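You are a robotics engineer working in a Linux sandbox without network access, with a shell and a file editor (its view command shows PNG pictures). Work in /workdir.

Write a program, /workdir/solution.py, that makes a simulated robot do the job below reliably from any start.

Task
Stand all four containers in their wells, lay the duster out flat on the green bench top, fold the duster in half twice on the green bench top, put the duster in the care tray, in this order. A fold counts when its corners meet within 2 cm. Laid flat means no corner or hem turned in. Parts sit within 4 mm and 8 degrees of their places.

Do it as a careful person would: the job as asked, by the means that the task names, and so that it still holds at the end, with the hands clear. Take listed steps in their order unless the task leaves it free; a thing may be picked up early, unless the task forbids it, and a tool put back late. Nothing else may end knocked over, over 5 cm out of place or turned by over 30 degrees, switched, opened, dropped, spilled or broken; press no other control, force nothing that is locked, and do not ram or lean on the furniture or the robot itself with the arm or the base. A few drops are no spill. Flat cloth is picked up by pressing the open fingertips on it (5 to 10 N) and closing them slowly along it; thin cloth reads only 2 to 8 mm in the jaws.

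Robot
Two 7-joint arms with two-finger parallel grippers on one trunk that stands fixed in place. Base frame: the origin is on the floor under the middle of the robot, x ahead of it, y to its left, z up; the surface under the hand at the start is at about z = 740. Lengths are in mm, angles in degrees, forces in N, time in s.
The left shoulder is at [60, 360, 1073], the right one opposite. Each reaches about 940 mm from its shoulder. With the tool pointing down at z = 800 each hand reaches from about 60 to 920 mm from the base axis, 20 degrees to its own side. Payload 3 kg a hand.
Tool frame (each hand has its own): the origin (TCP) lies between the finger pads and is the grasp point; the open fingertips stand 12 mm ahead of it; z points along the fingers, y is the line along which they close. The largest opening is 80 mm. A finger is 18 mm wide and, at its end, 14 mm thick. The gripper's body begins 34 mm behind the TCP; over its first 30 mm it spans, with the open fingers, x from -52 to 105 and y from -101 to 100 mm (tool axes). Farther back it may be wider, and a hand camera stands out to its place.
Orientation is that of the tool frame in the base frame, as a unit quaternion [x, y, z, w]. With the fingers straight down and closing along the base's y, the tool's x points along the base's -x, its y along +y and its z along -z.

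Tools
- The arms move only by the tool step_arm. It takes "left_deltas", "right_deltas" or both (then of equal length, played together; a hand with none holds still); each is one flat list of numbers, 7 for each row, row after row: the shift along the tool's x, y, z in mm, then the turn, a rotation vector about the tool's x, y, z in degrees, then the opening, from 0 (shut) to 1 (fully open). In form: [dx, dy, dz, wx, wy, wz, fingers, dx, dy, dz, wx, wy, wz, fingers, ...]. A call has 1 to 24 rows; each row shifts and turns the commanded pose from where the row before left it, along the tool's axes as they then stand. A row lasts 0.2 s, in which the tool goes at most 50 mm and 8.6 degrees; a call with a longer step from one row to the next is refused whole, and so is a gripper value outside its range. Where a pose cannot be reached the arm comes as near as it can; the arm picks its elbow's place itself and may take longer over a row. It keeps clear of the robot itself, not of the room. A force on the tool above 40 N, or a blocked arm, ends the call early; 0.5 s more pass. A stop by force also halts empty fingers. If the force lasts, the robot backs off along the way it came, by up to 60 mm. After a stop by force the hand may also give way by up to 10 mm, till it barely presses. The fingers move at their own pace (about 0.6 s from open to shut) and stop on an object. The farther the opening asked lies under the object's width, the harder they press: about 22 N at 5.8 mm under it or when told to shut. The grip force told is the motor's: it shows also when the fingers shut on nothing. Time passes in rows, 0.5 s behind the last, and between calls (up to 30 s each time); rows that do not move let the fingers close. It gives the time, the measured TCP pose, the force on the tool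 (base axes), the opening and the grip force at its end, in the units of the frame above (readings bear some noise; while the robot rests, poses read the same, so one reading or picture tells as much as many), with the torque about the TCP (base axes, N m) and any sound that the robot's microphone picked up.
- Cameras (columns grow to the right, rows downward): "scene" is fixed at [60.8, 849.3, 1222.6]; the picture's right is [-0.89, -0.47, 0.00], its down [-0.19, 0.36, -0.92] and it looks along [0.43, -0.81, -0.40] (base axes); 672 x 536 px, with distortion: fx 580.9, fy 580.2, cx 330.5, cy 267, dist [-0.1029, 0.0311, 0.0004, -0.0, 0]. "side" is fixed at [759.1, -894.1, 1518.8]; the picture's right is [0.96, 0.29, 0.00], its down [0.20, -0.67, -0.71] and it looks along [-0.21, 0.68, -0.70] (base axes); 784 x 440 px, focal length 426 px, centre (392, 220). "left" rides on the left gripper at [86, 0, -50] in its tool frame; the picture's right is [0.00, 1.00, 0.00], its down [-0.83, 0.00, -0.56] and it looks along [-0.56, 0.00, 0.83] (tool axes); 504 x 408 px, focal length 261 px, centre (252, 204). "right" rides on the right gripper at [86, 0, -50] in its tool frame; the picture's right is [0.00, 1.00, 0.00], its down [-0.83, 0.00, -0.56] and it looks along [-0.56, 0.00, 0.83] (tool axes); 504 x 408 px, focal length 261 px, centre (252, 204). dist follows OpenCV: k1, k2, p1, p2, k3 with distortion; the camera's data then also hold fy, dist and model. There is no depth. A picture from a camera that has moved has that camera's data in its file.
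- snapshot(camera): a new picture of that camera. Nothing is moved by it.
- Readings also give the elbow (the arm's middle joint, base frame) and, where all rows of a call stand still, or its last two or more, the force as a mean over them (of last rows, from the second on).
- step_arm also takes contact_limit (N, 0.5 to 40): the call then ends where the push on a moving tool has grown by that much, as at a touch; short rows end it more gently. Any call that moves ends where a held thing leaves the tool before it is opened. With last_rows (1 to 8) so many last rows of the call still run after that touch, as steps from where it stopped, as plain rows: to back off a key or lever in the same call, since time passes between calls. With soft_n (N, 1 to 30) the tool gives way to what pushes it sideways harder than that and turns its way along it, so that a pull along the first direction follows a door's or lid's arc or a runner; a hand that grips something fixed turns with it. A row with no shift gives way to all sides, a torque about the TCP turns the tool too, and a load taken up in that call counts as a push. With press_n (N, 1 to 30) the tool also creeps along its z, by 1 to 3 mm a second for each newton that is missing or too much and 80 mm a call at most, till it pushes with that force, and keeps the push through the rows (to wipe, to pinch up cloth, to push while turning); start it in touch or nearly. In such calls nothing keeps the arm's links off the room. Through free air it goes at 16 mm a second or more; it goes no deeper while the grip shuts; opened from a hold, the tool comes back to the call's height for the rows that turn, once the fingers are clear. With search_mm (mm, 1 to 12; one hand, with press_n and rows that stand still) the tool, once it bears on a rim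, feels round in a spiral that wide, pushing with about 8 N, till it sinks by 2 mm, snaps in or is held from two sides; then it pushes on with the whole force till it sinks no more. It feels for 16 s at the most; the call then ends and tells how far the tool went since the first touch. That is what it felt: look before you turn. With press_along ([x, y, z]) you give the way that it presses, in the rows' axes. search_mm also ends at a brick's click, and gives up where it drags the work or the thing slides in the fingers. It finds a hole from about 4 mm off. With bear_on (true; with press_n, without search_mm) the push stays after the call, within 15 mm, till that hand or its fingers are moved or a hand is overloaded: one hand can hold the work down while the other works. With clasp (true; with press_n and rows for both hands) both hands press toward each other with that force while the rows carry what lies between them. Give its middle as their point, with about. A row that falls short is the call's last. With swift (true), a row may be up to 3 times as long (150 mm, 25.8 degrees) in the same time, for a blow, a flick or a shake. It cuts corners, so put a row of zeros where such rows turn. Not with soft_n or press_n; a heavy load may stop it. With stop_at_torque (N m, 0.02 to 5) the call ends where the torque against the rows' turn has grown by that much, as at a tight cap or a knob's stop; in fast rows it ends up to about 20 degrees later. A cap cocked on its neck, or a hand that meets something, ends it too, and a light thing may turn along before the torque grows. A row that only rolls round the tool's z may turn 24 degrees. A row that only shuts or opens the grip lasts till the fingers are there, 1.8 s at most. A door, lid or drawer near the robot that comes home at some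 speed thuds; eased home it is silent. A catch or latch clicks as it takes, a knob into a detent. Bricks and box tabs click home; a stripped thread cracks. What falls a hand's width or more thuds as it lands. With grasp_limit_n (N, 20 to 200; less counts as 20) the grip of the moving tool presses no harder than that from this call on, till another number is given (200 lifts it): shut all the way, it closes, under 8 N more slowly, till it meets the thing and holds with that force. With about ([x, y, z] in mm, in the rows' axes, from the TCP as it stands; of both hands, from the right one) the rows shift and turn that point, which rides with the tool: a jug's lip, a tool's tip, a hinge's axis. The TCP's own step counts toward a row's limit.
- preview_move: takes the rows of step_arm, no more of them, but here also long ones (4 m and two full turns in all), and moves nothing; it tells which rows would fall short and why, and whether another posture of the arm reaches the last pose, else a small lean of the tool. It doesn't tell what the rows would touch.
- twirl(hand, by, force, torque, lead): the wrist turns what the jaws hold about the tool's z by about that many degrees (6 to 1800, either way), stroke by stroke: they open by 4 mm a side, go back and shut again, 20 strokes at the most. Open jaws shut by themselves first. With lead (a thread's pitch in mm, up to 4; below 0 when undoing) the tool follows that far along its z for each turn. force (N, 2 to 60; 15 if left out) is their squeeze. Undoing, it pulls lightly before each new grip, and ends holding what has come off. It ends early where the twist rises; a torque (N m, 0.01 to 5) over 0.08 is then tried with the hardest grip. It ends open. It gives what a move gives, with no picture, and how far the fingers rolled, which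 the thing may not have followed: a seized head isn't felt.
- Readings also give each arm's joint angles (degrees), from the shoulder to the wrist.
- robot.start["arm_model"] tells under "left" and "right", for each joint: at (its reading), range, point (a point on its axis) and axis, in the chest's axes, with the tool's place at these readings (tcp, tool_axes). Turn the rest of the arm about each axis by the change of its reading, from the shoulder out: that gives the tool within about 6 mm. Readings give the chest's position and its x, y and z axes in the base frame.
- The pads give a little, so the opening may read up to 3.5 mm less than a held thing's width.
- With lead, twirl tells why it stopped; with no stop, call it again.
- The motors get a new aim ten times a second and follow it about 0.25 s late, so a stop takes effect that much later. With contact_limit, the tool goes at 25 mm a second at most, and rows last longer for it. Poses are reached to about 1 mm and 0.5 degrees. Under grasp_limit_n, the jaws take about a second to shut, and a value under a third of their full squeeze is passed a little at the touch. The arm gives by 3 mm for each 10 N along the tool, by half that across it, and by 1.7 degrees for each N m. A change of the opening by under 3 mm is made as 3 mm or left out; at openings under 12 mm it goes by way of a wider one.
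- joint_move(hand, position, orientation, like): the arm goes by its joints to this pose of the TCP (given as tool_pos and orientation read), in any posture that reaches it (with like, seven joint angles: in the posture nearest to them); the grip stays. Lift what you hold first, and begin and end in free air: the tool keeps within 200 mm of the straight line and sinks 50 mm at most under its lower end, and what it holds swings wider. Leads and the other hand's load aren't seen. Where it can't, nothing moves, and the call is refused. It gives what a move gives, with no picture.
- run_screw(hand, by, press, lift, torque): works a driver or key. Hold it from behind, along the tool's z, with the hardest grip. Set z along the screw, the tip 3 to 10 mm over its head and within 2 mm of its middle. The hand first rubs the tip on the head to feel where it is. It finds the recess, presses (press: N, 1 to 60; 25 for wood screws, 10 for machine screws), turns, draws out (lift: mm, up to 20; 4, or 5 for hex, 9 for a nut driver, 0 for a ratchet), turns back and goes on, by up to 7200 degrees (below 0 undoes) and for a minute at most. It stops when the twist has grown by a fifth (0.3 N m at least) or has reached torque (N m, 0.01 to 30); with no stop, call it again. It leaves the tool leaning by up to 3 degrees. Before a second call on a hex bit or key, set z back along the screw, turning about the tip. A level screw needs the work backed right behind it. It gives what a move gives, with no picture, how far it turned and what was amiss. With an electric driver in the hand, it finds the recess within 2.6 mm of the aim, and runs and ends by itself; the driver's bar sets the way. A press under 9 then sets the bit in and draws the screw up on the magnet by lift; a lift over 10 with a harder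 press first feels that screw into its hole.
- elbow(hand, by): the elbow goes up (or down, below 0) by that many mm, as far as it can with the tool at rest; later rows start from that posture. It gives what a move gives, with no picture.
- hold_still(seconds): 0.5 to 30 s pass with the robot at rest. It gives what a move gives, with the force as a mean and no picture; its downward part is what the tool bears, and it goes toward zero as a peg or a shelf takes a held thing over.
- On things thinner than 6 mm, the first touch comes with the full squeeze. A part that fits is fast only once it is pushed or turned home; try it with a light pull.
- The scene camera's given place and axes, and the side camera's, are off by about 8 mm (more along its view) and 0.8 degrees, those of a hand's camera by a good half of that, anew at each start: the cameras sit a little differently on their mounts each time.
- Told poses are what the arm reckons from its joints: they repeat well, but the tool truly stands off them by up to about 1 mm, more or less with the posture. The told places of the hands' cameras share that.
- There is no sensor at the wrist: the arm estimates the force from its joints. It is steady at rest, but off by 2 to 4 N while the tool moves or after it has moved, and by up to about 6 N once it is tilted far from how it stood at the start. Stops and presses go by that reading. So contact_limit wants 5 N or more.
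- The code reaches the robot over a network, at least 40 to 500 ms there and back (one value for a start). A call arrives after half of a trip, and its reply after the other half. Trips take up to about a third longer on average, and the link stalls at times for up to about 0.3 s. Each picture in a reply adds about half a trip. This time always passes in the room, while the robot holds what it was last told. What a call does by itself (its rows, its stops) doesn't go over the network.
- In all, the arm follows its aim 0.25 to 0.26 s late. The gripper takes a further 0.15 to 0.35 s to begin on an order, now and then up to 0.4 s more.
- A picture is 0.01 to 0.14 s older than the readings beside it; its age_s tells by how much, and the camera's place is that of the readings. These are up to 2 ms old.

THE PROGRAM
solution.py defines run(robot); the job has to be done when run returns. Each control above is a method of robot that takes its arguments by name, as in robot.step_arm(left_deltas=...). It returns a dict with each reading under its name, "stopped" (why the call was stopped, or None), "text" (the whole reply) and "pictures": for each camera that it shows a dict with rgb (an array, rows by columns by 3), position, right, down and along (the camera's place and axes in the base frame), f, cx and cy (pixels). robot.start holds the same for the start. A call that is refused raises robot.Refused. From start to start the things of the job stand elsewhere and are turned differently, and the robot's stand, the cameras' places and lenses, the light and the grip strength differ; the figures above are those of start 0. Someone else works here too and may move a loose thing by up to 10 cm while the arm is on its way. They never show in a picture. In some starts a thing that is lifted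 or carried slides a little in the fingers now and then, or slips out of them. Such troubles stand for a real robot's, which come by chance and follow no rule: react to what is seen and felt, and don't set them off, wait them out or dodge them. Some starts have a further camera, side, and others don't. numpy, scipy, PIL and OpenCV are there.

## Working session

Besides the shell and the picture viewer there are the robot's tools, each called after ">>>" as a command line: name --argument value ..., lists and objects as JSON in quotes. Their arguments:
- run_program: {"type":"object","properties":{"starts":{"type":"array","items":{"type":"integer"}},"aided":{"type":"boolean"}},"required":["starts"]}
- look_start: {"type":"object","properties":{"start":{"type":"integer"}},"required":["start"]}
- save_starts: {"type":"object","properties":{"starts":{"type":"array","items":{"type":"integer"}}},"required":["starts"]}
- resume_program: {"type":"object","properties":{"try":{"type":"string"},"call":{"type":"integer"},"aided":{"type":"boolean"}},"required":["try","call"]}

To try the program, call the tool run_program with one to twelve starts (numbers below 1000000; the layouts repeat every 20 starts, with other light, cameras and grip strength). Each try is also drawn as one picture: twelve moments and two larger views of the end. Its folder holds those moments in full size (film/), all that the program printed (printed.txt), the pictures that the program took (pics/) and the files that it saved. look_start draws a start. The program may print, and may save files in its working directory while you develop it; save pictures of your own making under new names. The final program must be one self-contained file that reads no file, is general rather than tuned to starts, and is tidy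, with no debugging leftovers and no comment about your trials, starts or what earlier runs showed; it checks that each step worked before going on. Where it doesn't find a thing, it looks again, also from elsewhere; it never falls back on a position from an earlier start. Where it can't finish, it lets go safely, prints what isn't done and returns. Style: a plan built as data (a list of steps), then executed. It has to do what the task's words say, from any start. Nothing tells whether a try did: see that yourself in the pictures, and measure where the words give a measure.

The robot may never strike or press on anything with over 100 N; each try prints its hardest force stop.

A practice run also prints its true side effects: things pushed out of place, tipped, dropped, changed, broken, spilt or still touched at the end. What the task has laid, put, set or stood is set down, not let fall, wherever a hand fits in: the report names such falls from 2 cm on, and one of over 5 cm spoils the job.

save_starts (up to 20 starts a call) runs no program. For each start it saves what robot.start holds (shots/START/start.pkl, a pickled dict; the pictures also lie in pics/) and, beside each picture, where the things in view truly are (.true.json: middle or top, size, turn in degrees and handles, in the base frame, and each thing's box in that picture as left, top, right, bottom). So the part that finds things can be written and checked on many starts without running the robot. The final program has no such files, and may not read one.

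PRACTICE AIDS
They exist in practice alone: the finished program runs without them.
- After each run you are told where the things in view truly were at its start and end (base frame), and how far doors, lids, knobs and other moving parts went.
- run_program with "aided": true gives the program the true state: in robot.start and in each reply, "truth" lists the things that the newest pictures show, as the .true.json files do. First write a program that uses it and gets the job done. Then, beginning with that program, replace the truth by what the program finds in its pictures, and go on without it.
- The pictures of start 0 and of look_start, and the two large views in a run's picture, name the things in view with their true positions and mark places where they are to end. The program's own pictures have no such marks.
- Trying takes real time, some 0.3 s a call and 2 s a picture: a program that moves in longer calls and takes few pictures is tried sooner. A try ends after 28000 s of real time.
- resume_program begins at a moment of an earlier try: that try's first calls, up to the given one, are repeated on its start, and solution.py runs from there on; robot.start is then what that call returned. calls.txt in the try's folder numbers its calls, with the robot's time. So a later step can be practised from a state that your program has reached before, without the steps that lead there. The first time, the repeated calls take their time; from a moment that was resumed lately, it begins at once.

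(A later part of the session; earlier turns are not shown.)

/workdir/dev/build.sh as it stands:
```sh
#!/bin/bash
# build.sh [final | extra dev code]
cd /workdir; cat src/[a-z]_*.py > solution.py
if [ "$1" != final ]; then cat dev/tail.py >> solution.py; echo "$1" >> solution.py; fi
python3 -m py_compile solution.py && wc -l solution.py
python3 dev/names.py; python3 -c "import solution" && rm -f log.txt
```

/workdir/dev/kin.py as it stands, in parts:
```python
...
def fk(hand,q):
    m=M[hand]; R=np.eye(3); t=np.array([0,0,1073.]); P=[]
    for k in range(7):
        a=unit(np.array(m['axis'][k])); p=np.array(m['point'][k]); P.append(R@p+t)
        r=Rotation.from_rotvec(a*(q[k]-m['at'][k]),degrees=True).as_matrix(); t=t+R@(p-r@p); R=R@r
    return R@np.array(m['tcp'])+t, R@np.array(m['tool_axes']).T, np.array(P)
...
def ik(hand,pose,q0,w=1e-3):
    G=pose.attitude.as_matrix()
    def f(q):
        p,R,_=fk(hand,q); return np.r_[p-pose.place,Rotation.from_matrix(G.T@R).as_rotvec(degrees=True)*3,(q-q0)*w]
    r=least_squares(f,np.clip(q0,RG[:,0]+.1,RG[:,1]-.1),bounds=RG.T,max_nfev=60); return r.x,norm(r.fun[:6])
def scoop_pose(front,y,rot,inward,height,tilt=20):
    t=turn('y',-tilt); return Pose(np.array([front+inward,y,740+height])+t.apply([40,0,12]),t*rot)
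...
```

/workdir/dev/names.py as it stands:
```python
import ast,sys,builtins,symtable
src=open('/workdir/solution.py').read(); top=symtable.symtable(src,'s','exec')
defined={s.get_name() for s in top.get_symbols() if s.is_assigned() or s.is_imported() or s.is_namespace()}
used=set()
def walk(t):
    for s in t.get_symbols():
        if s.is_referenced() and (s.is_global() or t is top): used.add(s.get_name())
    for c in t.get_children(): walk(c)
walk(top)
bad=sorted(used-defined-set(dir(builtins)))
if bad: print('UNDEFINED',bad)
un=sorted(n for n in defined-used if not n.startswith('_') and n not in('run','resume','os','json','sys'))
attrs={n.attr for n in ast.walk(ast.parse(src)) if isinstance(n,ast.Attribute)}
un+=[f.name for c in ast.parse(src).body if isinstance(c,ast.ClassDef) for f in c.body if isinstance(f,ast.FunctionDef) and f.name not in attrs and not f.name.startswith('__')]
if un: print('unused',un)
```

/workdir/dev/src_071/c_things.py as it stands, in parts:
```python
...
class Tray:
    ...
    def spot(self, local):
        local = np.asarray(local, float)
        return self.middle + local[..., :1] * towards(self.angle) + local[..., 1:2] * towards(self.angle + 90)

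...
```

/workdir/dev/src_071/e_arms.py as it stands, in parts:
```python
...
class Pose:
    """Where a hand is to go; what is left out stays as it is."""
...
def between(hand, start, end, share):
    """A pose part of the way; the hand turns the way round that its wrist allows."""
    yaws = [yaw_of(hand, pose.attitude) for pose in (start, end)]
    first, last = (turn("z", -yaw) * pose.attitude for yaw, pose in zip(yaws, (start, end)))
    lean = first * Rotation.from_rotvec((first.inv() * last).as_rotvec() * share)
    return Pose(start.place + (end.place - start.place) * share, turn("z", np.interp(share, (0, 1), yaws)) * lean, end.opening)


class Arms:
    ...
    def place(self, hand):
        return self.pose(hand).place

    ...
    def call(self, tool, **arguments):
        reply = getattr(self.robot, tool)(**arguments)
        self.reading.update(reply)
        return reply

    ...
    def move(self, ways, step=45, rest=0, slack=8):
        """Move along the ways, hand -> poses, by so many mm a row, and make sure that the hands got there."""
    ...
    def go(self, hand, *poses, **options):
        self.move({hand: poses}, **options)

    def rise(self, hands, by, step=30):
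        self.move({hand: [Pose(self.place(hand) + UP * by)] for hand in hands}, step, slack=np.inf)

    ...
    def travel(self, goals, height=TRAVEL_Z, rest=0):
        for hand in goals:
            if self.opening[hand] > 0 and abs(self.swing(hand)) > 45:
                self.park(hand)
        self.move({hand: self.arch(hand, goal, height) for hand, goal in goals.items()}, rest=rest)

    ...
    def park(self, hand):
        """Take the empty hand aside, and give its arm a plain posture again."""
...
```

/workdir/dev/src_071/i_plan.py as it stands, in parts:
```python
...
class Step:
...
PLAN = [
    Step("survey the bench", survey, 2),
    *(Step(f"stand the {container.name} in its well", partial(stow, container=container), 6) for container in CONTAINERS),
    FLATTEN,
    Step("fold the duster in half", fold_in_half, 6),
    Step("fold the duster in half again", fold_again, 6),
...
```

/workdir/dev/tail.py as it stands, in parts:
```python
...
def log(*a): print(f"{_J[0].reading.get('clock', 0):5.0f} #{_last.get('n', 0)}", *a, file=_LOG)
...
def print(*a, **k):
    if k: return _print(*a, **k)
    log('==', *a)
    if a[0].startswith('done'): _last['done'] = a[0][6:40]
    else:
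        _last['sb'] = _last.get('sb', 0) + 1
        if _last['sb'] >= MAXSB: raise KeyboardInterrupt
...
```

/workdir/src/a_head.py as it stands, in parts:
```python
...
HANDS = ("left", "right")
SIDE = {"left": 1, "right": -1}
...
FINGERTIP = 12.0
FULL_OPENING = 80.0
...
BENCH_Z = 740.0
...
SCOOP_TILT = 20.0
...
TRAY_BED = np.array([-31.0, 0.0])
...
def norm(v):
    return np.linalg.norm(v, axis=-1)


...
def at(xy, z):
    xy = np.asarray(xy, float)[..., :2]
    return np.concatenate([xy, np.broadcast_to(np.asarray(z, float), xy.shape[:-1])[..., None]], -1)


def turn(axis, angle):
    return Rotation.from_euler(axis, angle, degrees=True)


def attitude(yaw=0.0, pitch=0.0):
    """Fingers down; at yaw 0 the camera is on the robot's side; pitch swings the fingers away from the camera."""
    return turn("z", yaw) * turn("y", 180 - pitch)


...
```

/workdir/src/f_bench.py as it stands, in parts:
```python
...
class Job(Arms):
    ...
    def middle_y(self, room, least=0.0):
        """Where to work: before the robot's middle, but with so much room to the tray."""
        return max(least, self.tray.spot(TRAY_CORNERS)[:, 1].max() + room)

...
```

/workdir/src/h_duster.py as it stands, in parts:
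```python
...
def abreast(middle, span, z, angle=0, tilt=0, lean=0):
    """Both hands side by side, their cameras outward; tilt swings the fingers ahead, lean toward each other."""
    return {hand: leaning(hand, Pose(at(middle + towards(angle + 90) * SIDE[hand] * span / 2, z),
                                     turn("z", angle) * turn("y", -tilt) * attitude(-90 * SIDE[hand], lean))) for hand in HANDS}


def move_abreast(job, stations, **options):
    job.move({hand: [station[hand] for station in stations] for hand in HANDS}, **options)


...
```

```bash
cd /workdir; cat > dev/k2.py <<'EOF'
from kin import *
like=np.array([-10,38,54,155,-123,40,64.])
def P(front,inward,h,tilt,y=67): return Pose(np.array([front+inward,y,740.+h]),turn('y',-tilt)*attitude(-90,8))
def trace(way,q):
    for a,b in zip(way,way[1:]):
        for s in np.linspace(0,1,6)[1:]: q,e=ik('left',between('left',a,b,s),q)
        print('  ',b.place,q,round(e,1),fk('left',q)[2][3])
for front in (240,290):
    s=scoop_pose(front,67,attitude(-90,8),-35,-19); q,_=ik('left',s,like)
    print(front,'entry'); trace([s,P(front,0,70,20),P(front,0,90,20,100),P(front,60,110,20,110),P(front,120,140,20,130),P(front,160,160,20,150)],q)
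    print(front,'fold'); trace([s,P(front,0,20,20),P(front,10,75,15),P(front,55,110,10),P(front,135,120,0),P(front,196,92,0),P(front,270,30,0),P(front,160,160,0,160)],q)
EOF
cd dev; python3 k2.py
```

```text
240 entry
   [240.  67. 810.] [ -21.   19.   69.  160. -109.   26.   58.] 0.0 [ 208.  333. 1363.]
   [240. 100. 830.] [ -28.   -1.   74.  164. -112.    8.   65.] 0.0 [ 112.  298. 1389.]
   [300. 110. 850.] [ -34.   -2.   69.  161. -106.    3.   50.] 0.0 [ 117.  305. 1390.]
   [360. 130. 880.] [-19.  -7.  45. 165. -67.  -4.   3.] 0.0 [  97.  311. 1394.]
   [400. 150. 900.] [ 15.  -7.  10. 166. -37.  -1. -30.] 0.0 [  95.  336. 1397.]
240 fold
   [240.  67. 760.] [ -12.   34.   57.  157. -120.   38.   63.] 0.0 [ 284.  336. 1310.]
   [250.  67. 815.] [ -23.   18.   66.  160. -102.   20.   49.] 0.0 [ 209.  340. 1363.]
   [295.  67. 850.] [-42.  12.  80. 161. -70.  12.  14.] 0.0 [ 172.  352. 1380.]
   [375.  67. 860.] [-45.  30.  76. 150. -53.  28. -13.] 0.0 [ 240.  426. 1337.]
   [436.  67. 832.] [-35.  37.  63. 140. -57.  30. -16.] 0.0 [ 282.  425. 1303.]
   [510.  67. 770.] [-25.  50.  51. 125. -63.  32. -19.] 0.0 [ 336.  419. 1237.]
   [400. 160. 900.] [-77.  40.  96. 155. -55.  40. -25.] 0.0 [ 184.  534. 1321.]
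290 entry
   [290.  67. 810.] [ -19.   20.   61.  156. -109.   24.   52.] 0.0 [ 222.  341. 1356.]
   [290. 100. 830.] [ -26.    8.   63.  160. -110.   13.   53.] 0.0 [ 162.  328. 1381.]
   [350. 110. 850.] [ -29.    7.   58.  156. -101.    8.   36.] 0.0 [ 164.  338. 1382.]
   [410. 130. 880.] [-35.   2.  57. 157. -72.   1.   2.] 0.0 [ 146.  336. 1387.]
   [450. 150. 900.] [-15.  -2.  41. 161. -17.  -0. -49.] 0.0 [ 123.  321. 1391.]
290 fold
   [290.  67. 760.] [ -14.   34.   53.  153. -121.   34.   57.] 0.0 [ 288.  348. 1307.]
   [300.  67. 815.] [ -21.   20.   59.  155. -100.   19.   40.] 0.0 [ 224.  348. 1355.]
   [345.  67. 850.] [-36.  18.  70. 155. -70.  16.   7.] 0.0 [ 205.  371. 1366.]
   [425.  67. 860.] [-40.  32.  70. 143. -50.  31. -19.] 0.0 [ 257.  426. 1325.]
   [486.  67. 832.] [-32.  40.  60. 133. -54.  33. -22.] 0.0 [ 297.  424. 1288.]
   [560.  67. 770.] [-23.  53.  50. 117. -58.  35. -26.] 0.0 [ 346.  413. 1221.]
   [450. 160. 900.] [-70.  36.  88. 148. -49.  39. -32.] 0.0 [ 202.  506. 1328.]
```

```bash
cd /workdir; cat > dev/x_dry.py <<'EOF'
LIMIT=600; MAXSB=2
def _dry(job):
    def st(tag):
        log(tag, *[f"{h[0]} {job.place(h).round()} q {np.round(job.reading[h + '_joint angles']).astype(int)} el {np.round(job.reading[h + '_elbow'])}" for h in HANDS])
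    def tr(tag, f):
        try: f(); st('OK ' + tag)
        except (Setback, job.robot.Refused) as e: st('FAIL ' + tag + ' ' + str(e)[:100])
    def home():
        job.rise(HANDS, 60)
        for h in HANDS: job.park(h)
    def jm(h, p, like): job.call("joint_move", hand=h, position=p.place.tolist(), orientation=p.attitude.as_quat().tolist(), like=list(like))
    tilt = turn("y", -SCOOP_TILT)
    def sp(y, rot, inward, height): return Pose(np.array([job.front + inward, y, BENCH_Z + height]) + tilt.apply([40, 0, FINGERTIP]), tilt * rot, 80)
    y = job.middle_y(190)
    def S(inward, h, t, span=134): return abreast(np.array([job.front + inward, y]), span, BENCH_Z + h, tilt=t, lean=8)
    hands = {hand: (y + SIDE[hand] * 67, attitude(-90 * SIDE[hand], 8)) for hand in HANDS}
    home()
    for var in 'AB':
        tr('pre', lambda: job.travel(S(60, 160, 0, 320)))
        for h in HANDS:
            if var == 'A': tr('jmA', lambda: jm(h, S(0, 80, 20, 180)[h], (-25, 28, 68, 159, -110, 30, 58)))
            else: tr('jmB', lambda: jm(h, S(120, 150, 10, 200)[h], (-45, 32, 76, 153, -65, 30, 0)))
        if var == 'B': tr('in', lambda: move_abreast(job, [S(55, 110, 15), S(10, 75, 20)], step=30, rest=1))
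        tr('scoop', lambda: job.move({h: [sp(*hands[h], -35, 50), sp(*hands[h], -35, -19)] for h in HANDS}, step=30, rest=1))
        tr('scoop b', lambda: job.move({h: [sp(*hands[h], -17, -19), sp(*hands[h], -3, 2), sp(*hands[h], 1, 7)] for h in HANDS}, step=6, rest=1))
        tr('carry', lambda: move_abreast(job, [S(10, 75, 15), S(55, 110, 10), S(135, 140, 0), S(196, 140, 0)], step=20, rest=1))
        tr('out', lambda: move_abreast(job, [S(160, 160, 0, 320)]))
        home()
    for y in (job.middle_y(220) + 30, job.middle_y(190, -60) + 30):
        tr('pre', lambda: job.travel({"right": Pose(np.array([job.front + 60, y, BENCH_Z + 160]), attitude(-90), FULL_OPENING)}))
        tr('jm1', lambda: jm('right', sp(y, attitude(-90), -35, 60), (-15, 32, 68, 150, -88, 42, -145)))
        tr('scoop1', lambda: job.go('right', sp(y, attitude(-90), -35, -19), step=30, rest=1))
        tr('scoop1 b', lambda: job.go('right', sp(y, attitude(-90), -17, -19), sp(y, attitude(-90), 1, 10), step=6, rest=1))
        def pose(xy, height, angle): return Pose(at(xy, BENCH_Z + height), turn("z", angle) * tilt * attitude(-90))
        tr('carry1', lambda: job.go("right", pose([job.front, y], 60, 0), pose([job.front + 20, y - 40], 110, 25), pose([job.front + 80, y - 120], 135, 65), pose(job.tray.spot(TRAY_BED + [-30, 160]), 135, job.tray.angle + 90), pose(job.tray.spot(TRAY_BED + [-30, -55]), 60, job.tray.angle + 90), step=20, rest=1))
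        home()
PLAN[1:] = [Step('dry', _dry, 1)]
EOF
dev/build.sh "$(cat dev/x_dry.py)"
```

```text
1833 solution.py
```

>>> run_program --starts '[11,12,3]' --aided true

```text
start 11: the program ran to its end; ended at 173 s after 74 calls; force stops 0; side effects: none; picture: runs/076_start11/film.png
truly, at the start (base frame, mm): light oil bottle middle [458.0, 221.0, 790.0], turned 30.0 degrees; metal polish pot middle [669.0, 98.0, 766.0], turned 154.0 degrees; grease tub middle [362.0, 103.0, 770.0], turned 163.0 degrees; wax stick middle [516.0, 335.0, 771.0], turned 111.0 degrees; duster middle [474.0, -82.0, 761.0], its own corners [[478.0, -98.0, 741.0], [426.0, 14.0, 745.0], [416.0, -124.0, 751.0], [545.0, -225.0, 741.0]], 27% lying open; green bench top top [510.0, -85.0, 740.0], turned 90.0 degrees; care tray top [404.0, -400.0, 748.0], turned 90.0 degrees; light switch rocker middle [784.0, 200.0, 1193.0], turned to 7.0 degrees (shut -7.0, open 7.0); care tray middle [435.0, -400.0, 754.0], turned -90.0 degrees
truly, at the end (base frame, mm): light oil bottle middle [458.0, 221.0, 790.0], turned 30.0 degrees; metal polish pot middle [669.0, 98.0, 766.0], turned 154.0 degrees; grease tub middle [362.0, 103.0, 770.0], turned 163.0 degrees; wax stick middle [516.0, 335.0, 771.0], turned 111.0 degrees; duster middle [474.0, -82.0, 761.0], its own corners [[478.0, -98.0, 741.0], [426.0, 14.0, 745.0], [416.0, -124.0, 751.0], [545.0, -225.0, 741.0]], 27% lying open; green bench top top [510.0, -85.0, 740.0], turned 90.0 degrees; care tray top [404.0, -400.0, 748.0], turned 90.0 degrees; care tray middle [435.0, -400.0, 754.0], turned -90.0 degrees
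truly, parts that move: light switch rocker turns from -7 (shut) to 7 (open) degrees: 7 at the start, 7 to 7 on the way, 7 at the end
last done: dry; setbacks 0; end 173s real 96s cpu 4

start 12: the program ran to its end; ended at 172 s after 73 calls; force stops 0; side effects: none; picture: runs/076_start12/film.png
truly, at the start (base frame, mm): light oil bottle middle [565.0, 244.0, 790.0], turned -10.0 degrees; metal polish pot middle [367.0, 199.0, 766.0], turned 90.0 degrees; grease tub middle [504.0, 181.0, 770.0], turned -98.0 degrees; wax stick middle [670.0, 98.0, 771.0], turned 121.0 degrees; duster middle [566.0, -58.0, 760.0], its own corners [[560.0, -44.0, 741.0], [535.0, 53.0, 762.0], [498.0, -75.0, 753.0], [533.0, -200.0, 741.0]], 26% lying open; green bench top top [560.0, -85.0, 740.0], turned 90.0 degrees; care tray top [454.0, -400.0, 748.0], turned 90.0 degrees; light switch rocker middle [833.0, 200.0, 1193.0], turned to 7.0 degrees (shut -7.0, open 7.0); care tray middle [485.0, -400.0, 754.0], turned -90.0 degrees
truly, at the end (base frame, mm): light oil bottle middle [565.0, 244.0, 790.0], turned -10.0 degrees; metal polish pot middle [367.0, 199.0, 766.0], turned 90.0 degrees; grease tub middle [504.0, 181.0, 770.0], turned -98.0 degrees; wax stick middle [670.0, 98.0, 771.0], turned 121.0 degrees; duster middle [566.0, -58.0, 760.0], its own corners [[560.0, -44.0, 741.0], [535.0, 53.0, 762.0], [498.0, -75.0, 753.0], [533.0, -200.0, 741.0]], 26% lying open; green bench top top [560.0, -85.0, 740.0], turned 90.0 degrees; care tray top [454.0, -400.0, 748.0], turned 90.0 degrees; care tray middle [485.0, -400.0, 754.0], turned -90.0 degrees
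truly, parts that move: light switch rocker turns from -7 (shut) to 7 (open) degrees: 7 at the start, 7 to 7 on the way, 7 at the end
last done: dry; setbacks 0; end 172s real 94s cpu 4

start 3: the program ran to its end; ended at 198 s after 73 calls; force stops 0; side effects: none; picture: runs/076_start3/film.png
truly, at the start (base frame, mm): light oil bottle middle [431.0, 213.0, 790.0], turned 125.0 degrees; metal polish pot middle [565.0, 245.0, 766.0], turned 54.0 degrees; grease tub middle [511.0, 173.0, 770.0], turned 51.0 degrees; wax stick middle [492.0, 292.0, 771.0], turned 92.0 degrees; duster middle [537.0, -42.0, 763.0], its own corners [[534.0, -47.0, 741.0], [532.0, 65.0, 741.0], [566.0, -43.0, 794.0], [541.0, -186.0, 741.0]], 20% lying open; green bench top top [610.0, -35.0, 740.0], turned 90.0 degrees; care tray top [504.0, -350.0, 748.0], turned 90.0 degrees; light switch rocker middle [884.0, 250.0, 1193.0], turned to 7.0 degrees (shut -7.0, open 7.0); care tray middle [535.0, -350.0, 754.0], turned -90.0 degrees
truly, at the end (base frame, mm): light oil bottle middle [431.0, 213.0, 790.0], turned 125.0 degrees; metal polish pot middle [565.0, 245.0, 766.0], turned 54.0 degrees; grease tub middle [511.0, 173.0, 770.0], turned 51.0 degrees; wax stick middle [492.0, 292.0, 771.0], turned 92.0 degrees; duster middle [537.0, -42.0, 763.0], its own corners [[534.0, -47.0, 741.0], [532.0, 65.0, 741.0], [566.0, -43.0, 794.0], [541.0, -186.0, 741.0]], 20% lying open; green bench top top [610.0, -35.0, 740.0], turned 90.0 degrees; care tray top [504.0, -350.0, 748.0], turned 90.0 degrees; care tray middle [535.0, -350.0, 754.0], turned -90.0 degrees
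truly, parts that move: light switch rocker turns from -7 (shut) to 7 (open) degrees: 7 at the start, 7 to 7 on the way, 7 at the end; door lever turns from 0 (shut) to 40 (open) degrees: -0 at the start, -0 to -0 on the way, -0 at the end
last done: dry; setbacks 0; end 198s real 108s cpu 4
```

```bash
cd /workdir; for s in 11 12 3; do echo "--- $s"; grep -vE "OK (pre|out)|survey|done|joint_move" runs/076_start$s/log.txt | cut -c1-200; done
```

```text
--- 11
   46 #30 FAIL jmA it found no way there; nothing moved l [297. 159. 901.] q [ 80 -34 -57 172 -43  32 -25] el [ 103.  511. 1360.] r [ 300. -161.  899.] q [  2 -30  47 171  52  35 -88] el [ -50. -302. 
   46 #30 FAIL jmA it found no way there; nothing moved l [297. 159. 901.] q [ 80 -34 -57 172 -43  32 -25] el [ 103.  511. 1360.] r [ 300. -161.  899.] q [  2 -30  47 171  52  35 -88] el [ -50. -302. 
   49 #31 OK scoop l [237.  67. 746.] q [  67   22  -10  149 -136   12  102] el [ 150.  187. 1335.] r [238. -67. 746.] q [-78 -34 150 167   3 -30 -16] el [  50. -120. 1294.]
   52 #32 OK scoop b l [273.  66. 772.] q [  63   18  -13  148 -129    8   88] el [ 157.  212. 1347.] r [274. -67. 772.] q [-78 -29 141 167  -5 -25 -18] el [  67. -145. 1319.]
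   56 #33 OK carry l [434.  66. 880.] q [ 62   7 -24 145  22  25 -71] el [ 142.  274. 1377.] r [435. -69. 879.] q [-21  12  55 146  -7  24 -50] el [ 186. -335. 1373.]
   76 #41 OK jmB l [359. 100. 890.] q [-66  40  94 158 -77  37   2] el [ 216.  505. 1320.] r [ 298. -160.  903.] q [ 78 -34 -55 172 -41  31 -27] el [  99. -509. 1361.]
   81 #42 OK jmB l [359. 100. 890.] q [-66  40  94 158 -77  37   2] el [ 216.  505. 1320.] r [ 359. -100.  890.] q [-66  39  94 158 -76  37   2] el [ 214. -503. 1323.]
   83 #43 OK in l [249.  67. 815.] q [ -34   32   78  162 -109   38   50] el [ 256.  395. 1332.] r [248. -67. 815.] q [ -34   32   78  162 -109   38   50] el [ 255. -394. 1333.]
   85 #44 OK scoop l [238.  67. 746.] q [ -14   41   57  157 -124   45   62] el [ 312.  352. 1281.] r [237. -68. 746.] q [ -14   41   57  157 -123   44   61] el [ 311. -350. 1282.]
   88 #45 OK scoop b l [273.  66. 772.] q [ -20   35   60  156 -118   38   54] el [ 287.  364. 1308.] r [273. -67. 772.] q [ -19   34   60  156 -118   37   55] el [ 285. -363. 1310.]
   92 #46 OK carry l [435.  68. 880.] q [-47  40  78 141 -56  39 -17] el [ 266.  463. 1305.] r [435. -68. 880.] q [-47  40  78 141 -55  39 -16] el [ 266. -462. 1305.]
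  123 #54 OK jm1 l [ 400.  520. 1060.] q [ -4 -32 -20 150 -12  61 -75] el [ -42.  381. 1383.] r [237.  30. 824.] q [  -6   32   69  147  -84   47 -138] el [ 259. -302. 1325.]
  125 #55 OK scoop1 l [ 400.  520. 1060.] q [ -4 -32 -20 150 -12  61 -75] el [ -42.  381. 1382.] r [238.  30. 747.] q [   6   44   55  141  -98   50 -128] el [ 307. -266. 1265.]
  127 #56 OK scoop1 b l [ 400.  520. 1060.] q [ -4 -32 -20 150 -12  61 -75] el [ -42.  381. 1383.] r [273.  30. 775.] q [   1   40   57  141  -94   46 -135] el [ 296. -288. 1287.]
  131 #57   REACH ['right hand out of reach, approached as far as the arm can: row 13 (row 13: joint 7 at its end (1 is at the shoulder); short by 18.0 mm and 7.0 degrees)'] [ 400.  520. 1060.] q [ -4
  133 #58   REACH ["right hand out of reach, approached as far as the arm can: row 6 (row 6: the arm would meet the robot's body; short by 4.0 mm and 0.0 degrees)"] [ 400.  520. 1060.] q [ -4 -32 -20 
  133 #58 FAIL carry1 the right hand fell short of [ 374. -455.  800.] l [ 400.  520. 1060.] q [ -4 -32 -20 150 -12  61 -75] el [ -42.  381. 1383.] r [ 253. -165.  831.] q [ -65   17   84  166 -140   
  134 #59   REACH ["right hand out of reach, approached as far as the arm can: row 1 (row 1: the arm would meet the robot's body; short by 17.0 mm and 0.0 degrees)"] [ 399.  520. 1090.] q [ -4 -34 -19
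  137 #61   REACH ['right hand out of reach, approached as far as the arm can: row 6 (row 6: joint 5, 6 at its end (1 is at the shoulder); short by 16.0 mm and 3.0 degrees)'] [ 401.  520. 1060.] q [ -
  154 #64 OK jm1 l [ 400.  520. 1060.] q [ -4 -32 -20 150 -12  61 -75] el [ -42.  381. 1382.] r [238. -30. 825.] q [ -18   23   75  156  -86   39 -137] el [ 223. -329. 1355.]
  156 #65 OK scoop1 l [ 400.  520. 1060.] q [ -4 -32 -20 150 -12  61 -75] el [ -42.  381. 1382.] r [237. -30. 746.] q [  -1   40   55  150 -104   47 -125] el [ 300. -298. 1285.]
  159 #66 OK scoop1 b l [ 400.  520. 1060.] q [ -4 -32 -20 150 -12  61 -75] el [ -42.  381. 1382.] r [273. -30. 775.] q [  -7   34   58  150 -100   41 -132] el [ 278. -317. 1312.]
  166 #68   REACH ['right hand out of reach, approached as far as the arm can: row 1 (row 1: joint 5, 7 at its end (1 is at the shoulder); short by 7.0 mm and 0.0 degrees)'] [ 400.  520. 1060.] q [ -4
  166 #68 FAIL carry1 the right hand fell short of [ 374. -455.  800.] l [ 400.  520. 1060.] q [ -4 -32 -20 150 -12  61 -75] el [ -42.  381. 1382.] r [ 375. -341.  840.] q [ -46   23   34  139 -165  -
  167 #69   REACH ['right hand out of reach, approached as far as the arm can: row 2 (row 2: joint 5, 6 at its end (1 is at the shoulder); short by 21.0 mm and 0.0 degrees)'] [ 401.  520. 1120.] q [ -
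  169 #71   REACH ['right hand out of reach, approached as far as the arm can: row 1 (row 1: joint 5, 6 at its end (1 is at the shoulder); short by 8.0 mm and 0.0 degrees)'] [ 400.  519. 1059.] q [ -4
--- 12
   41 #30 OK jmA l [290.  90. 820.] q [ -33   18   71  160 -110   23   50] el [ 208.  363. 1364.] r [ 351. -160.  900.] q [ 40 -15  -7 167  12  24 -67] el [  63. -370. 1399.]
   45 #31 OK jmA l [290.  90. 820.] q [ -33   18   71  160 -110   23   49] el [ 208.  363. 1364.] r [290. -90. 820.] q [ -33   18   70  159 -110   23   49] el [ 208. -363. 1364.]
   47 #32 OK scoop l [288.  67. 747.] q [ -16   40   54  152 -123   39   55] el [ 310.  364. 1283.] r [288. -67. 745.] q [ -16   40   54  152 -123   39   55] el [ 311. -363. 1282.]
   50 #33 OK scoop b l [324.  67. 772.] q [ -20   35   56  150 -117   33   48] el [ 290.  372. 1305.] r [325. -67. 772.] q [ -20   35   56  151 -118   33   49] el [ 289. -371. 1306.]
   54 #34 OK carry l [486.  67. 879.] q [-42  41  72 133 -52  40 -23] el [ 281.  451. 1295.] r [486. -68. 880.] q [-42  41  72 134 -52  40 -23] el [ 280. -451. 1296.]
   79 #42 OK jmB l [410. 100. 890.] q [-60  28  87 152 -64  27  -9] el [ 206.  450. 1351.] r [ 349. -161.  899.] q [ 37 -15  -3 167  15  25 -69] el [  59. -366. 1400.]
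   83 #43 OK jmB l [410. 100. 890.] q [-60  28  87 152 -64  27  -9] el [ 206.  450. 1351.] r [ 410. -101.  890.] q [-60  28  87 152 -64  27  -9] el [ 206. -450. 1351.]
   84 #44 OK in l [300.  66. 816.] q [ -27   23   66  156 -109   26   48] el [ 233.  363. 1350.] r [300. -66. 815.] q [ -26   23   66  156 -109   26   48] el [ 232. -361. 1350.]
   86 #45 OK scoop l [287.  68. 746.] q [ -16   40   54  152 -123   39   56] el [ 309.  360. 1285.] r [288. -68. 746.] q [ -16   40   54  152 -123   39   55] el [ 309. -361. 1285.]
   89 #46 OK scoop b l [325.  67. 772.] q [ -19   34   55  150 -117   32   48] el [ 288.  368. 1307.] r [324. -68. 773.] q [ -20   34   55  150 -118   32   49] el [ 288. -370. 1307.]
   93 #47 OK carry l [486.  68. 880.] q [-41  40  72 134 -51  40 -23] el [ 279.  449. 1299.] r [486. -66. 879.] q [-41  40  71 134 -51  40 -23] el [ 279. -446. 1300.]
  125 #55 OK jm1 l [ 400.  520. 1060.] q [ -4 -32 -20 150 -12  61 -75] el [ -41.  380. 1383.] r [288.  30. 825.] q [  -7   32   65  144  -84   44 -144] el [ 264. -311. 1323.]
  126 #56 OK scoop1 l [ 400.  520. 1060.] q [ -4 -32 -20 150 -12  61 -75] el [ -41.  380. 1383.] r [289.  30. 746.] q [   3   45   52  138  -99   47 -135] el [ 314. -281. 1263.]
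  129 #57 OK scoop1 b l [ 400.  520. 1060.] q [ -4 -32 -20 150 -12  61 -75] el [ -41.  380. 1383.] r [325.  30. 776.] q [  -1   40   54  138  -93   44 -142] el [ 303. -299. 1283.]
  132 #58   REACH ['right hand out of reach, approached as far as the arm can: row 12 (row 12: joint 7 at its end (1 is at the shoulder); short by 16.0 mm and 6.0 degrees)'] [ 400.  520. 1060.] q [ -4
  134 #59   REACH ["right hand out of reach, approached as far as the arm can: row 9 (row 9: the arm would meet the robot's body; short by 18.0 mm and 0.0 degrees)"] [ 400.  520. 1060.] q [ -4 -32 -20
  134 #59 FAIL carry1 the right hand fell short of [ 425. -455.  800.] l [ 400.  520. 1060.] q [ -4 -32 -20 150 -12  61 -75] el [ -41.  380. 1383.] r [ 259. -176.  815.] q [ -64   24   77  168 -135   
  135 #60   REACH ["right hand out of reach, approached as far as the arm can: row 1 (row 1: the arm would meet the robot's body; short by 20.0 mm and 0.0 degrees)"] [ 400.  520. 1090.] q [ -4 -34 -19
  137 #62   REACH ["right hand out of reach, approached as far as the arm can: row 1 (row 1: the arm would meet the robot's body; short by 33.0 mm and 0.0 degrees)"] [ 401.  521. 1060.] q [ -4 -32 -20
  152 #65 OK jm1 l [ 401.  520. 1060.] q [ -4 -32 -20 150 -12  61 -75] el [ -42.  381. 1383.] r [288. -30. 825.] q [ -19   25   70  152  -88   38 -143] el [ 236. -339. 1348.]
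  154 #66 OK scoop1 l [ 401.  521. 1060.] q [ -4 -32 -20 150 -12  61 -75] el [ -42.  381. 1383.] r [288. -30. 746.] q [  -6   41   54  146 -105   45 -132] el [ 310. -318. 1280.]
  157 #67 OK scoop1 b l [ 401.  521. 1060.] q [ -4 -32 -20 150 -12  61 -75] el [ -42.  381. 1383.] r [324. -30. 775.] q [ -10   36   56  146  -99   40 -140] el [ 291. -333. 1303.]
  165 #69   REACH ['right hand out of reach, approached as far as the arm can: row 2 (row 2: joint 5, 6, 7 at its end (1 is at the shoulder); short by 9.0 mm and 0.0 degrees)'] [ 401.  520. 1060.] q [
  165 #69 FAIL carry1 the right hand fell short of [ 425. -455.  800.] l [ 401.  520. 1060.] q [ -4 -32 -20 150 -12  61 -75] el [ -42.  381. 1383.] r [ 426. -357.  834.] q [ -36   28   23  128 -163  -
  166 #70   REACH ['right hand out of reach, approached as far as the arm can: row 1 (row 1: joint 5, 6, 7 at its end (1 is at the shoulder); short by 20.0 mm and 0.0 degrees)'] [ 400.  521. 1089.] q 
  167 #72   REACH ['right hand out of reach, approached as far as the arm can: row 1 (row 1: joint 5, 6, 7 at its end (1 is at the shoulder); short by 40.0 mm and 0.0 degrees)'] [ 400.  520. 1061.] q 
--- 3
   52 #30 OK jmA l [338.  90. 820.] q [ -27   19   60  154 -109   20   43] el [ 221.  362. 1357.] r [ 401. -161.  899.] q [ 40  -8 -11 159  13  25 -72] el [  97. -349. 1397.]
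   56 #31 OK jmA l [338.  90. 820.] q [ -27   19   59  154 -109   20   43] el [ 221.  362. 1357.] r [339. -90. 820.] q [ -26   19   59  154 -109   19   43] el [ 220. -361. 1358.]
   58 #32 OK scoop l [338.  67. 746.] q [ -16   40   50  147 -122   34   50] el [ 311.  366. 1282.] r [338. -66. 745.] q [ -16   40   49  147 -122   34   50] el [ 311. -365. 1282.]
   61 #33 OK scoop b l [374.  68. 772.] q [ -19   35   50  145 -116   28   42] el [ 294.  372. 1300.] r [374. -67. 773.] q [ -18   35   50  145 -116   28   43] el [ 292. -370. 1302.]
   65 #34 OK carry l [534.  67. 880.] q [-36  41  66 126 -48  42 -29] el [ 294.  436. 1288.] r [534. -66. 880.] q [-36  41  66 126 -48  42 -29] el [ 294. -435. 1288.]
   93 #42 OK jmB l [459. 100. 890.] q [-53  31  78 145 -63  30 -14] el [ 231.  452. 1336.] r [ 399. -159.  899.] q [ 33  -8  -3 159  15  26 -73] el [  93. -344. 1398.]
   97 #43 OK jmB l [459. 100. 890.] q [-53  31  78 145 -63  30 -14] el [ 231.  452. 1336.] r [ 459. -100.  890.] q [-53  31  78 145 -63  29 -14] el [ 231. -452. 1336.]
   99 #44 OK in l [350.  67. 815.] q [ -27   27   62  151 -107   26   39] el [ 251.  377. 1337.] r [349. -66. 815.] q [ -27   27   62  151 -107   26   39] el [ 252. -377. 1337.]
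  101 #45 OK scoop l [337.  67. 745.] q [ -19   42   52  147 -122   36   48] el [ 317.  378. 1274.] r [337. -68. 746.] q [ -19   42   52  147 -122   36   48] el [ 316. -380. 1275.]
  104 #46 OK scoop b l [373.  67. 772.] q [ -21   37   53  145 -116   31   41] el [ 298.  383. 1295.] r [374. -67. 772.] q [ -21   37   53  145 -116   31   41] el [ 299. -383. 1294.]
  108 #47 OK carry l [535.  66. 880.] q [-37  44  68 125 -51  44 -27] el [ 299.  443. 1279.] r [535. -66. 880.] q [-37  44  68 125 -51  44 -27] el [ 299. -445. 1278.]
  141 #55 OK jm1 l [ 400.  520. 1060.] q [ -4 -32 -20 150 -12  61 -76] el [ -41.  380. 1383.] r [337.  30. 825.] q [  -9   34   62  140  -85   43 -150] el [ 276. -320. 1315.]
  143 #56 OK scoop1 l [ 400.  520. 1060.] q [ -4 -32 -20 150 -12  61 -76] el [ -41.  380. 1383.] r [338.  30. 746.] q [   0   46   50  134  -98   45 -141] el [ 322. -294. 1257.]
  146 #57 OK scoop1 b l [ 400.  520. 1060.] q [ -4 -32 -20 150 -12  61 -76] el [ -41.  380. 1383.] r [373.  29. 775.] q [  -4   42   53  133  -94   44 -148] el [ 314. -312. 1272.]
  149 #58   REACH ['right hand out of reach, approached as far as the arm can: row 11 (row 11: joint 7 at its end (1 is at the shoulder); short by 15.0 mm and 6.0 degrees)'] [ 400.  520. 1060.] q [ -4
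  152 #59 FAIL carry1 the right hand fell short of [ 474. -406.  800.] l [ 400.  520. 1060.] q [ -4 -32 -20 150 -12  61 -76] el [ -41.  380. 1383.] r [ 302. -142.  819.] q [ -56   30   73  163 -121   
  153 #60   REACH ["right hand out of reach, approached as far as the arm can: row 2 (row 2: the arm can't take that pose from this posture; short by 15.0 mm and 0.0 degrees)"] [ 400.  520. 1120.] q [
  158 #62   REACH ['right hand out of reach, approached as far as the arm can: row 6 (row 6: joint 5, 6 at its end (1 is at the shoulder); short by 30.0 mm and 7.0 degrees)'] [ 400.  520. 1060.] q [ -
  176 #65 OK jm1 l [ 400.  520. 1060.] q [ -4 -32 -20 150 -12  61 -76] el [ -42.  380. 1383.] r [337. -11. 825.] q [ -16   30   65  145  -87   40 -150] el [ 262. -342. 1329.]
  178 #66 OK scoop1 l [ 400.  520. 1060.] q [ -4 -32 -20 150 -12  61 -76] el [ -42.  380. 1383.] r [338. -10. 746.] q [  -6   43   52  140 -103   44 -139] el [ 320. -322. 1267.]
  181 #67 OK scoop1 b l [ 400.  520. 1060.] q [ -4 -32 -20 150 -12  61 -76] el [ -42.  380. 1383.] r [374. -10. 776.] q [ -10   39   53  138  -96   41 -148] el [ 306. -334. 1286.]
  185 #68   REACH ['right hand out of reach, approached as far as the arm can: row 11 (row 11: joint 7 at its end (1 is at the shoulder); short by 10.0 mm and 4.0 degrees)'] [ 400.  520. 1060.] q [ -4
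  188 #69 FAIL carry1 the right hand fell short of [ 474. -406.  800.] l [ 400.  520. 1060.] q [ -4 -32 -20 150 -12  61 -76] el [ -42.  380. 1383.] r [ 322. -175.  823.] q [ -47   17   63  158 -143   
  192 #72   REACH ['right hand out of reach, approached as far as the arm can: row 5 (row 5: joint 5, 6 at its end (1 is at the shoulder); short by 5.0 mm and 1.0 degrees)'] [ 399.  520. 1060.] q [ -4
```

```bash
cd /workdir; cat > dev/folds.py <<'EOF'
import sys,re,glob,numpy as np
for r in sys.argv[1:]:
  for d in sorted(glob.glob(f'/workdir/runs/{r}_start*'),key=lambda d:int(d.split('start')[-1])):
    try: t=open(d+'/log.txt').read()
    except FileNotFoundError: continue
    last=None
    for m in re.finditer(r'cloth (\d+) (see_strip|see_packet) .* L (\[.*?\]) W (\[.*?\]) ang ([-\d.]+) stray ([\d.]+) blunt ([\d.]+).* T (\(.*\)) sides',t):
        C=np.array([[int(v) for v in c.split(',')] for c in re.findall(r'\((.*?)\)',m[8])]); key=C[:,:2].round(-1).tolist()
        if last is not None and abs(C-last).max()<3: continue
        last=C; D=np.linalg.norm(C[:,None]-C,axis=-1); D2=np.linalg.norm(C[:,None,:2]-C[:,:2],axis=-1)
        if m[2]=='see_strip':
            P=[(i,j) for i in range(4) for j in range(i) if D[i,j]<100]; s=' '.join(f"{(C[i]-C[j]).tolist()}" for i,j in P)
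        else: s=f"spread {D.max():.0f}/{D2.max():.0f} {(C-[*C[:,:2].mean(0).round(),0]).astype(int).tolist()}"
        print(d[14:].replace('_start',':'),m[1],m[2][4:],m[3],m[4],'st',m[6],'bl',m[7],s.replace(', ',','))
EOF
python3 dev/folds.py 066 067 068 069 070 071 074
```

```text
066:8 13 strip [154.8 161. ] [326.3 321.6] st 11.8 bl 12.4 [-1,-14,-4] [-23,16,0]
071:1 41 strip [159.7 157.2] [325.  319.4] st 1.4 bl 4.3 [2,6,-1] [1,8,-1]
071:1 46 strip [158.4 159. ] [323.4 318.7] st 1.8 bl 3.0 [-2,2,4] [-1,6,6]
071:2 11 strip [159.  159.2] [318.4 316.8] st 2.0 bl 3.5 [3,1,-2] [-3,0,2]
071:2 13 strip [318.3 318.6] [158.4 159.1] st 2.0 bl 3.8 [2,-3,-2] [0,3,3]
071:2 16 packet [158.8 161.4] [160.1 156.6] st 2.6 bl 3.6 spread 10/9 [[6,0,5],[-1,-2,9],[-3,-1,2],[-3,2,4]]
071:2 18 packet [159.5 155.4] [163.3 160.4] st 2.7 bl 6.4 spread 13/9 [[0,6,-1],[1,-1,10],[1,-3,-2],[-2,-3,0]]
071:2 19 packet [158.1 161. ] [159.6 159.5] st 3.1 bl 6.2 spread 13/11 [[-6,-1,10],[-1,-1,20],[3,5,9],[4,-1,11]]
071:4 20 strip [158.9 160. ] [320.3 319.4] st 2.5 bl 4.8 [1,6,-1] [-3,-3,14]
071:4 22 strip [318.2 320.2] [158.2 160.4] st 3.3 bl 4.8 [5,1,-1] [-4,2,15]
071:4 25 packet [155.3 163.5] [157.6 160. ] st 1.3 bl 5.9 spread 15/15 [[6,-2,3],[-9,-1,6],[1,-2,1],[0,3,2]]
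071:4 27 packet [158.8 158.7] [162.4 157.5] st 2.4 bl 5.4 spread 20/19 [[3,7,4],[-1,-12,6],[2,4,1],[-3,3,3]]
071:4 28 packet [159.  159.4] [162.5 157.3] st 2.6 bl 6.1 spread 19/19 [[1,7,3],[-1,-12,4],[2,4,-3],[-4,2,1]]
071:4 29 packet [162.1 154.8] [159.6 157.7] st 1.6 bl 4.6 spread 20/20 [[-8,-1,11],[12,-1,14],[-2,5,9],[-3,-2,11]]
071:5 20 strip [158.9 156. ] [320.7 319.9] st 2.2 bl 2.3 [-2,-8,8] [3,4,-6]
071:5 22 strip [320.5 321.9] [158.2 155.8] st 3.5 bl 3.0 [-8,1,8] [6,-3,-10]
071:5 25 packet [157.6 157.4] [159.9 155.5] st 1.9 bl 2.3 spread 13/10 [[3,0,1],[-2,1,2],[4,1,4],[-5,-3,11]]
071:5 27 packet [157.7 158.2] [159.5 159.1] st 1.5 bl 4.1 spread 23/21 [[1,7,1],[0,2,2],[1,7,4],[-1,-14,11]]
071:5 28 packet [157.6 158.8] [159. 159.] st 1.9 bl 4.1 spread 23/21 [[1,7,1],[0,2,2],[1,7,4],[-1,-14,11]]
071:5 29 packet [159.  156.8] [162.9 159.7] st 5.3 bl 6.9 spread 24/22 [[-4,1,9],[-3,1,11],[-8,1,12],[14,-2,21]]
071:7 18 strip [159.4 158. ] [322.  313.3] st 3.3 bl 5.6 [5,5,-1] [-4,-6,4]
071:7 20 strip [314.3 320.5] [158.9 157.9] st 3.2 bl 5.3 [6,-5,-6] [-5,4,4]
074:3 7 strip [156.6 161.7] [318.8 313.7] st 4.8 bl 6.1 [5,-2,-2] [2,4,10]
074:3 9 strip [316.2 318.4] [157.4 159.7] st 3.6 bl 6.0 [-2,-5,-2] [2,-3,15]
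074:3 12 packet [159.8 161.4] [159.  160.7] st 3.2 bl 5.3 spread 17/17 [[5,6,3],[3,2,1],[-4,3,15],[-2,-9,4]]
074:3 14 packet [158.3 160.4] [161.2 160.2] st 2.6 bl 5.4 spread 17/16 [[-5,4,0],[-1,3,-1],[-3,-5,14],[10,-2,4]]
074:3 15 packet [157.8 159.5] [164.3 157.9] st 4.8 bl 8.5 spread 19/16 [[-5,-5,10],[-3,-1,9],[2,-4,27],[4,8,12]]
074:10 7 strip [159.2 157.1] [319.9 314.8] st 3.6 bl 6.5 [-2,6,1] [2,6,1]
074:10 9 strip [318.5 318.1] [158.  157.3] st 3.0 bl 6.0 [6,2,2] [6,-2,1]
074:10 12 packet [156.3 163.2] [159.6 160.6] st 1.6 bl 4.8 spread 11/10 [[-5,3,1],[0,-2,6],[4,-2,4],[2,1,2]]
074:10 14 packet [158.1 160. ] [162.5 156.2] st 2.0 bl 5.8 spread 9/9 [[-2,-5,1],[3,-1,5],[2,3,3],[-1,1,2]]
074:10 15 packet [157.5 159. ] [157.5 160.1] st 1.5 bl 3.6 spread 11/11 [[6,1,9],[1,-1,14],[-5,0,12],[-2,-1,10]]
```

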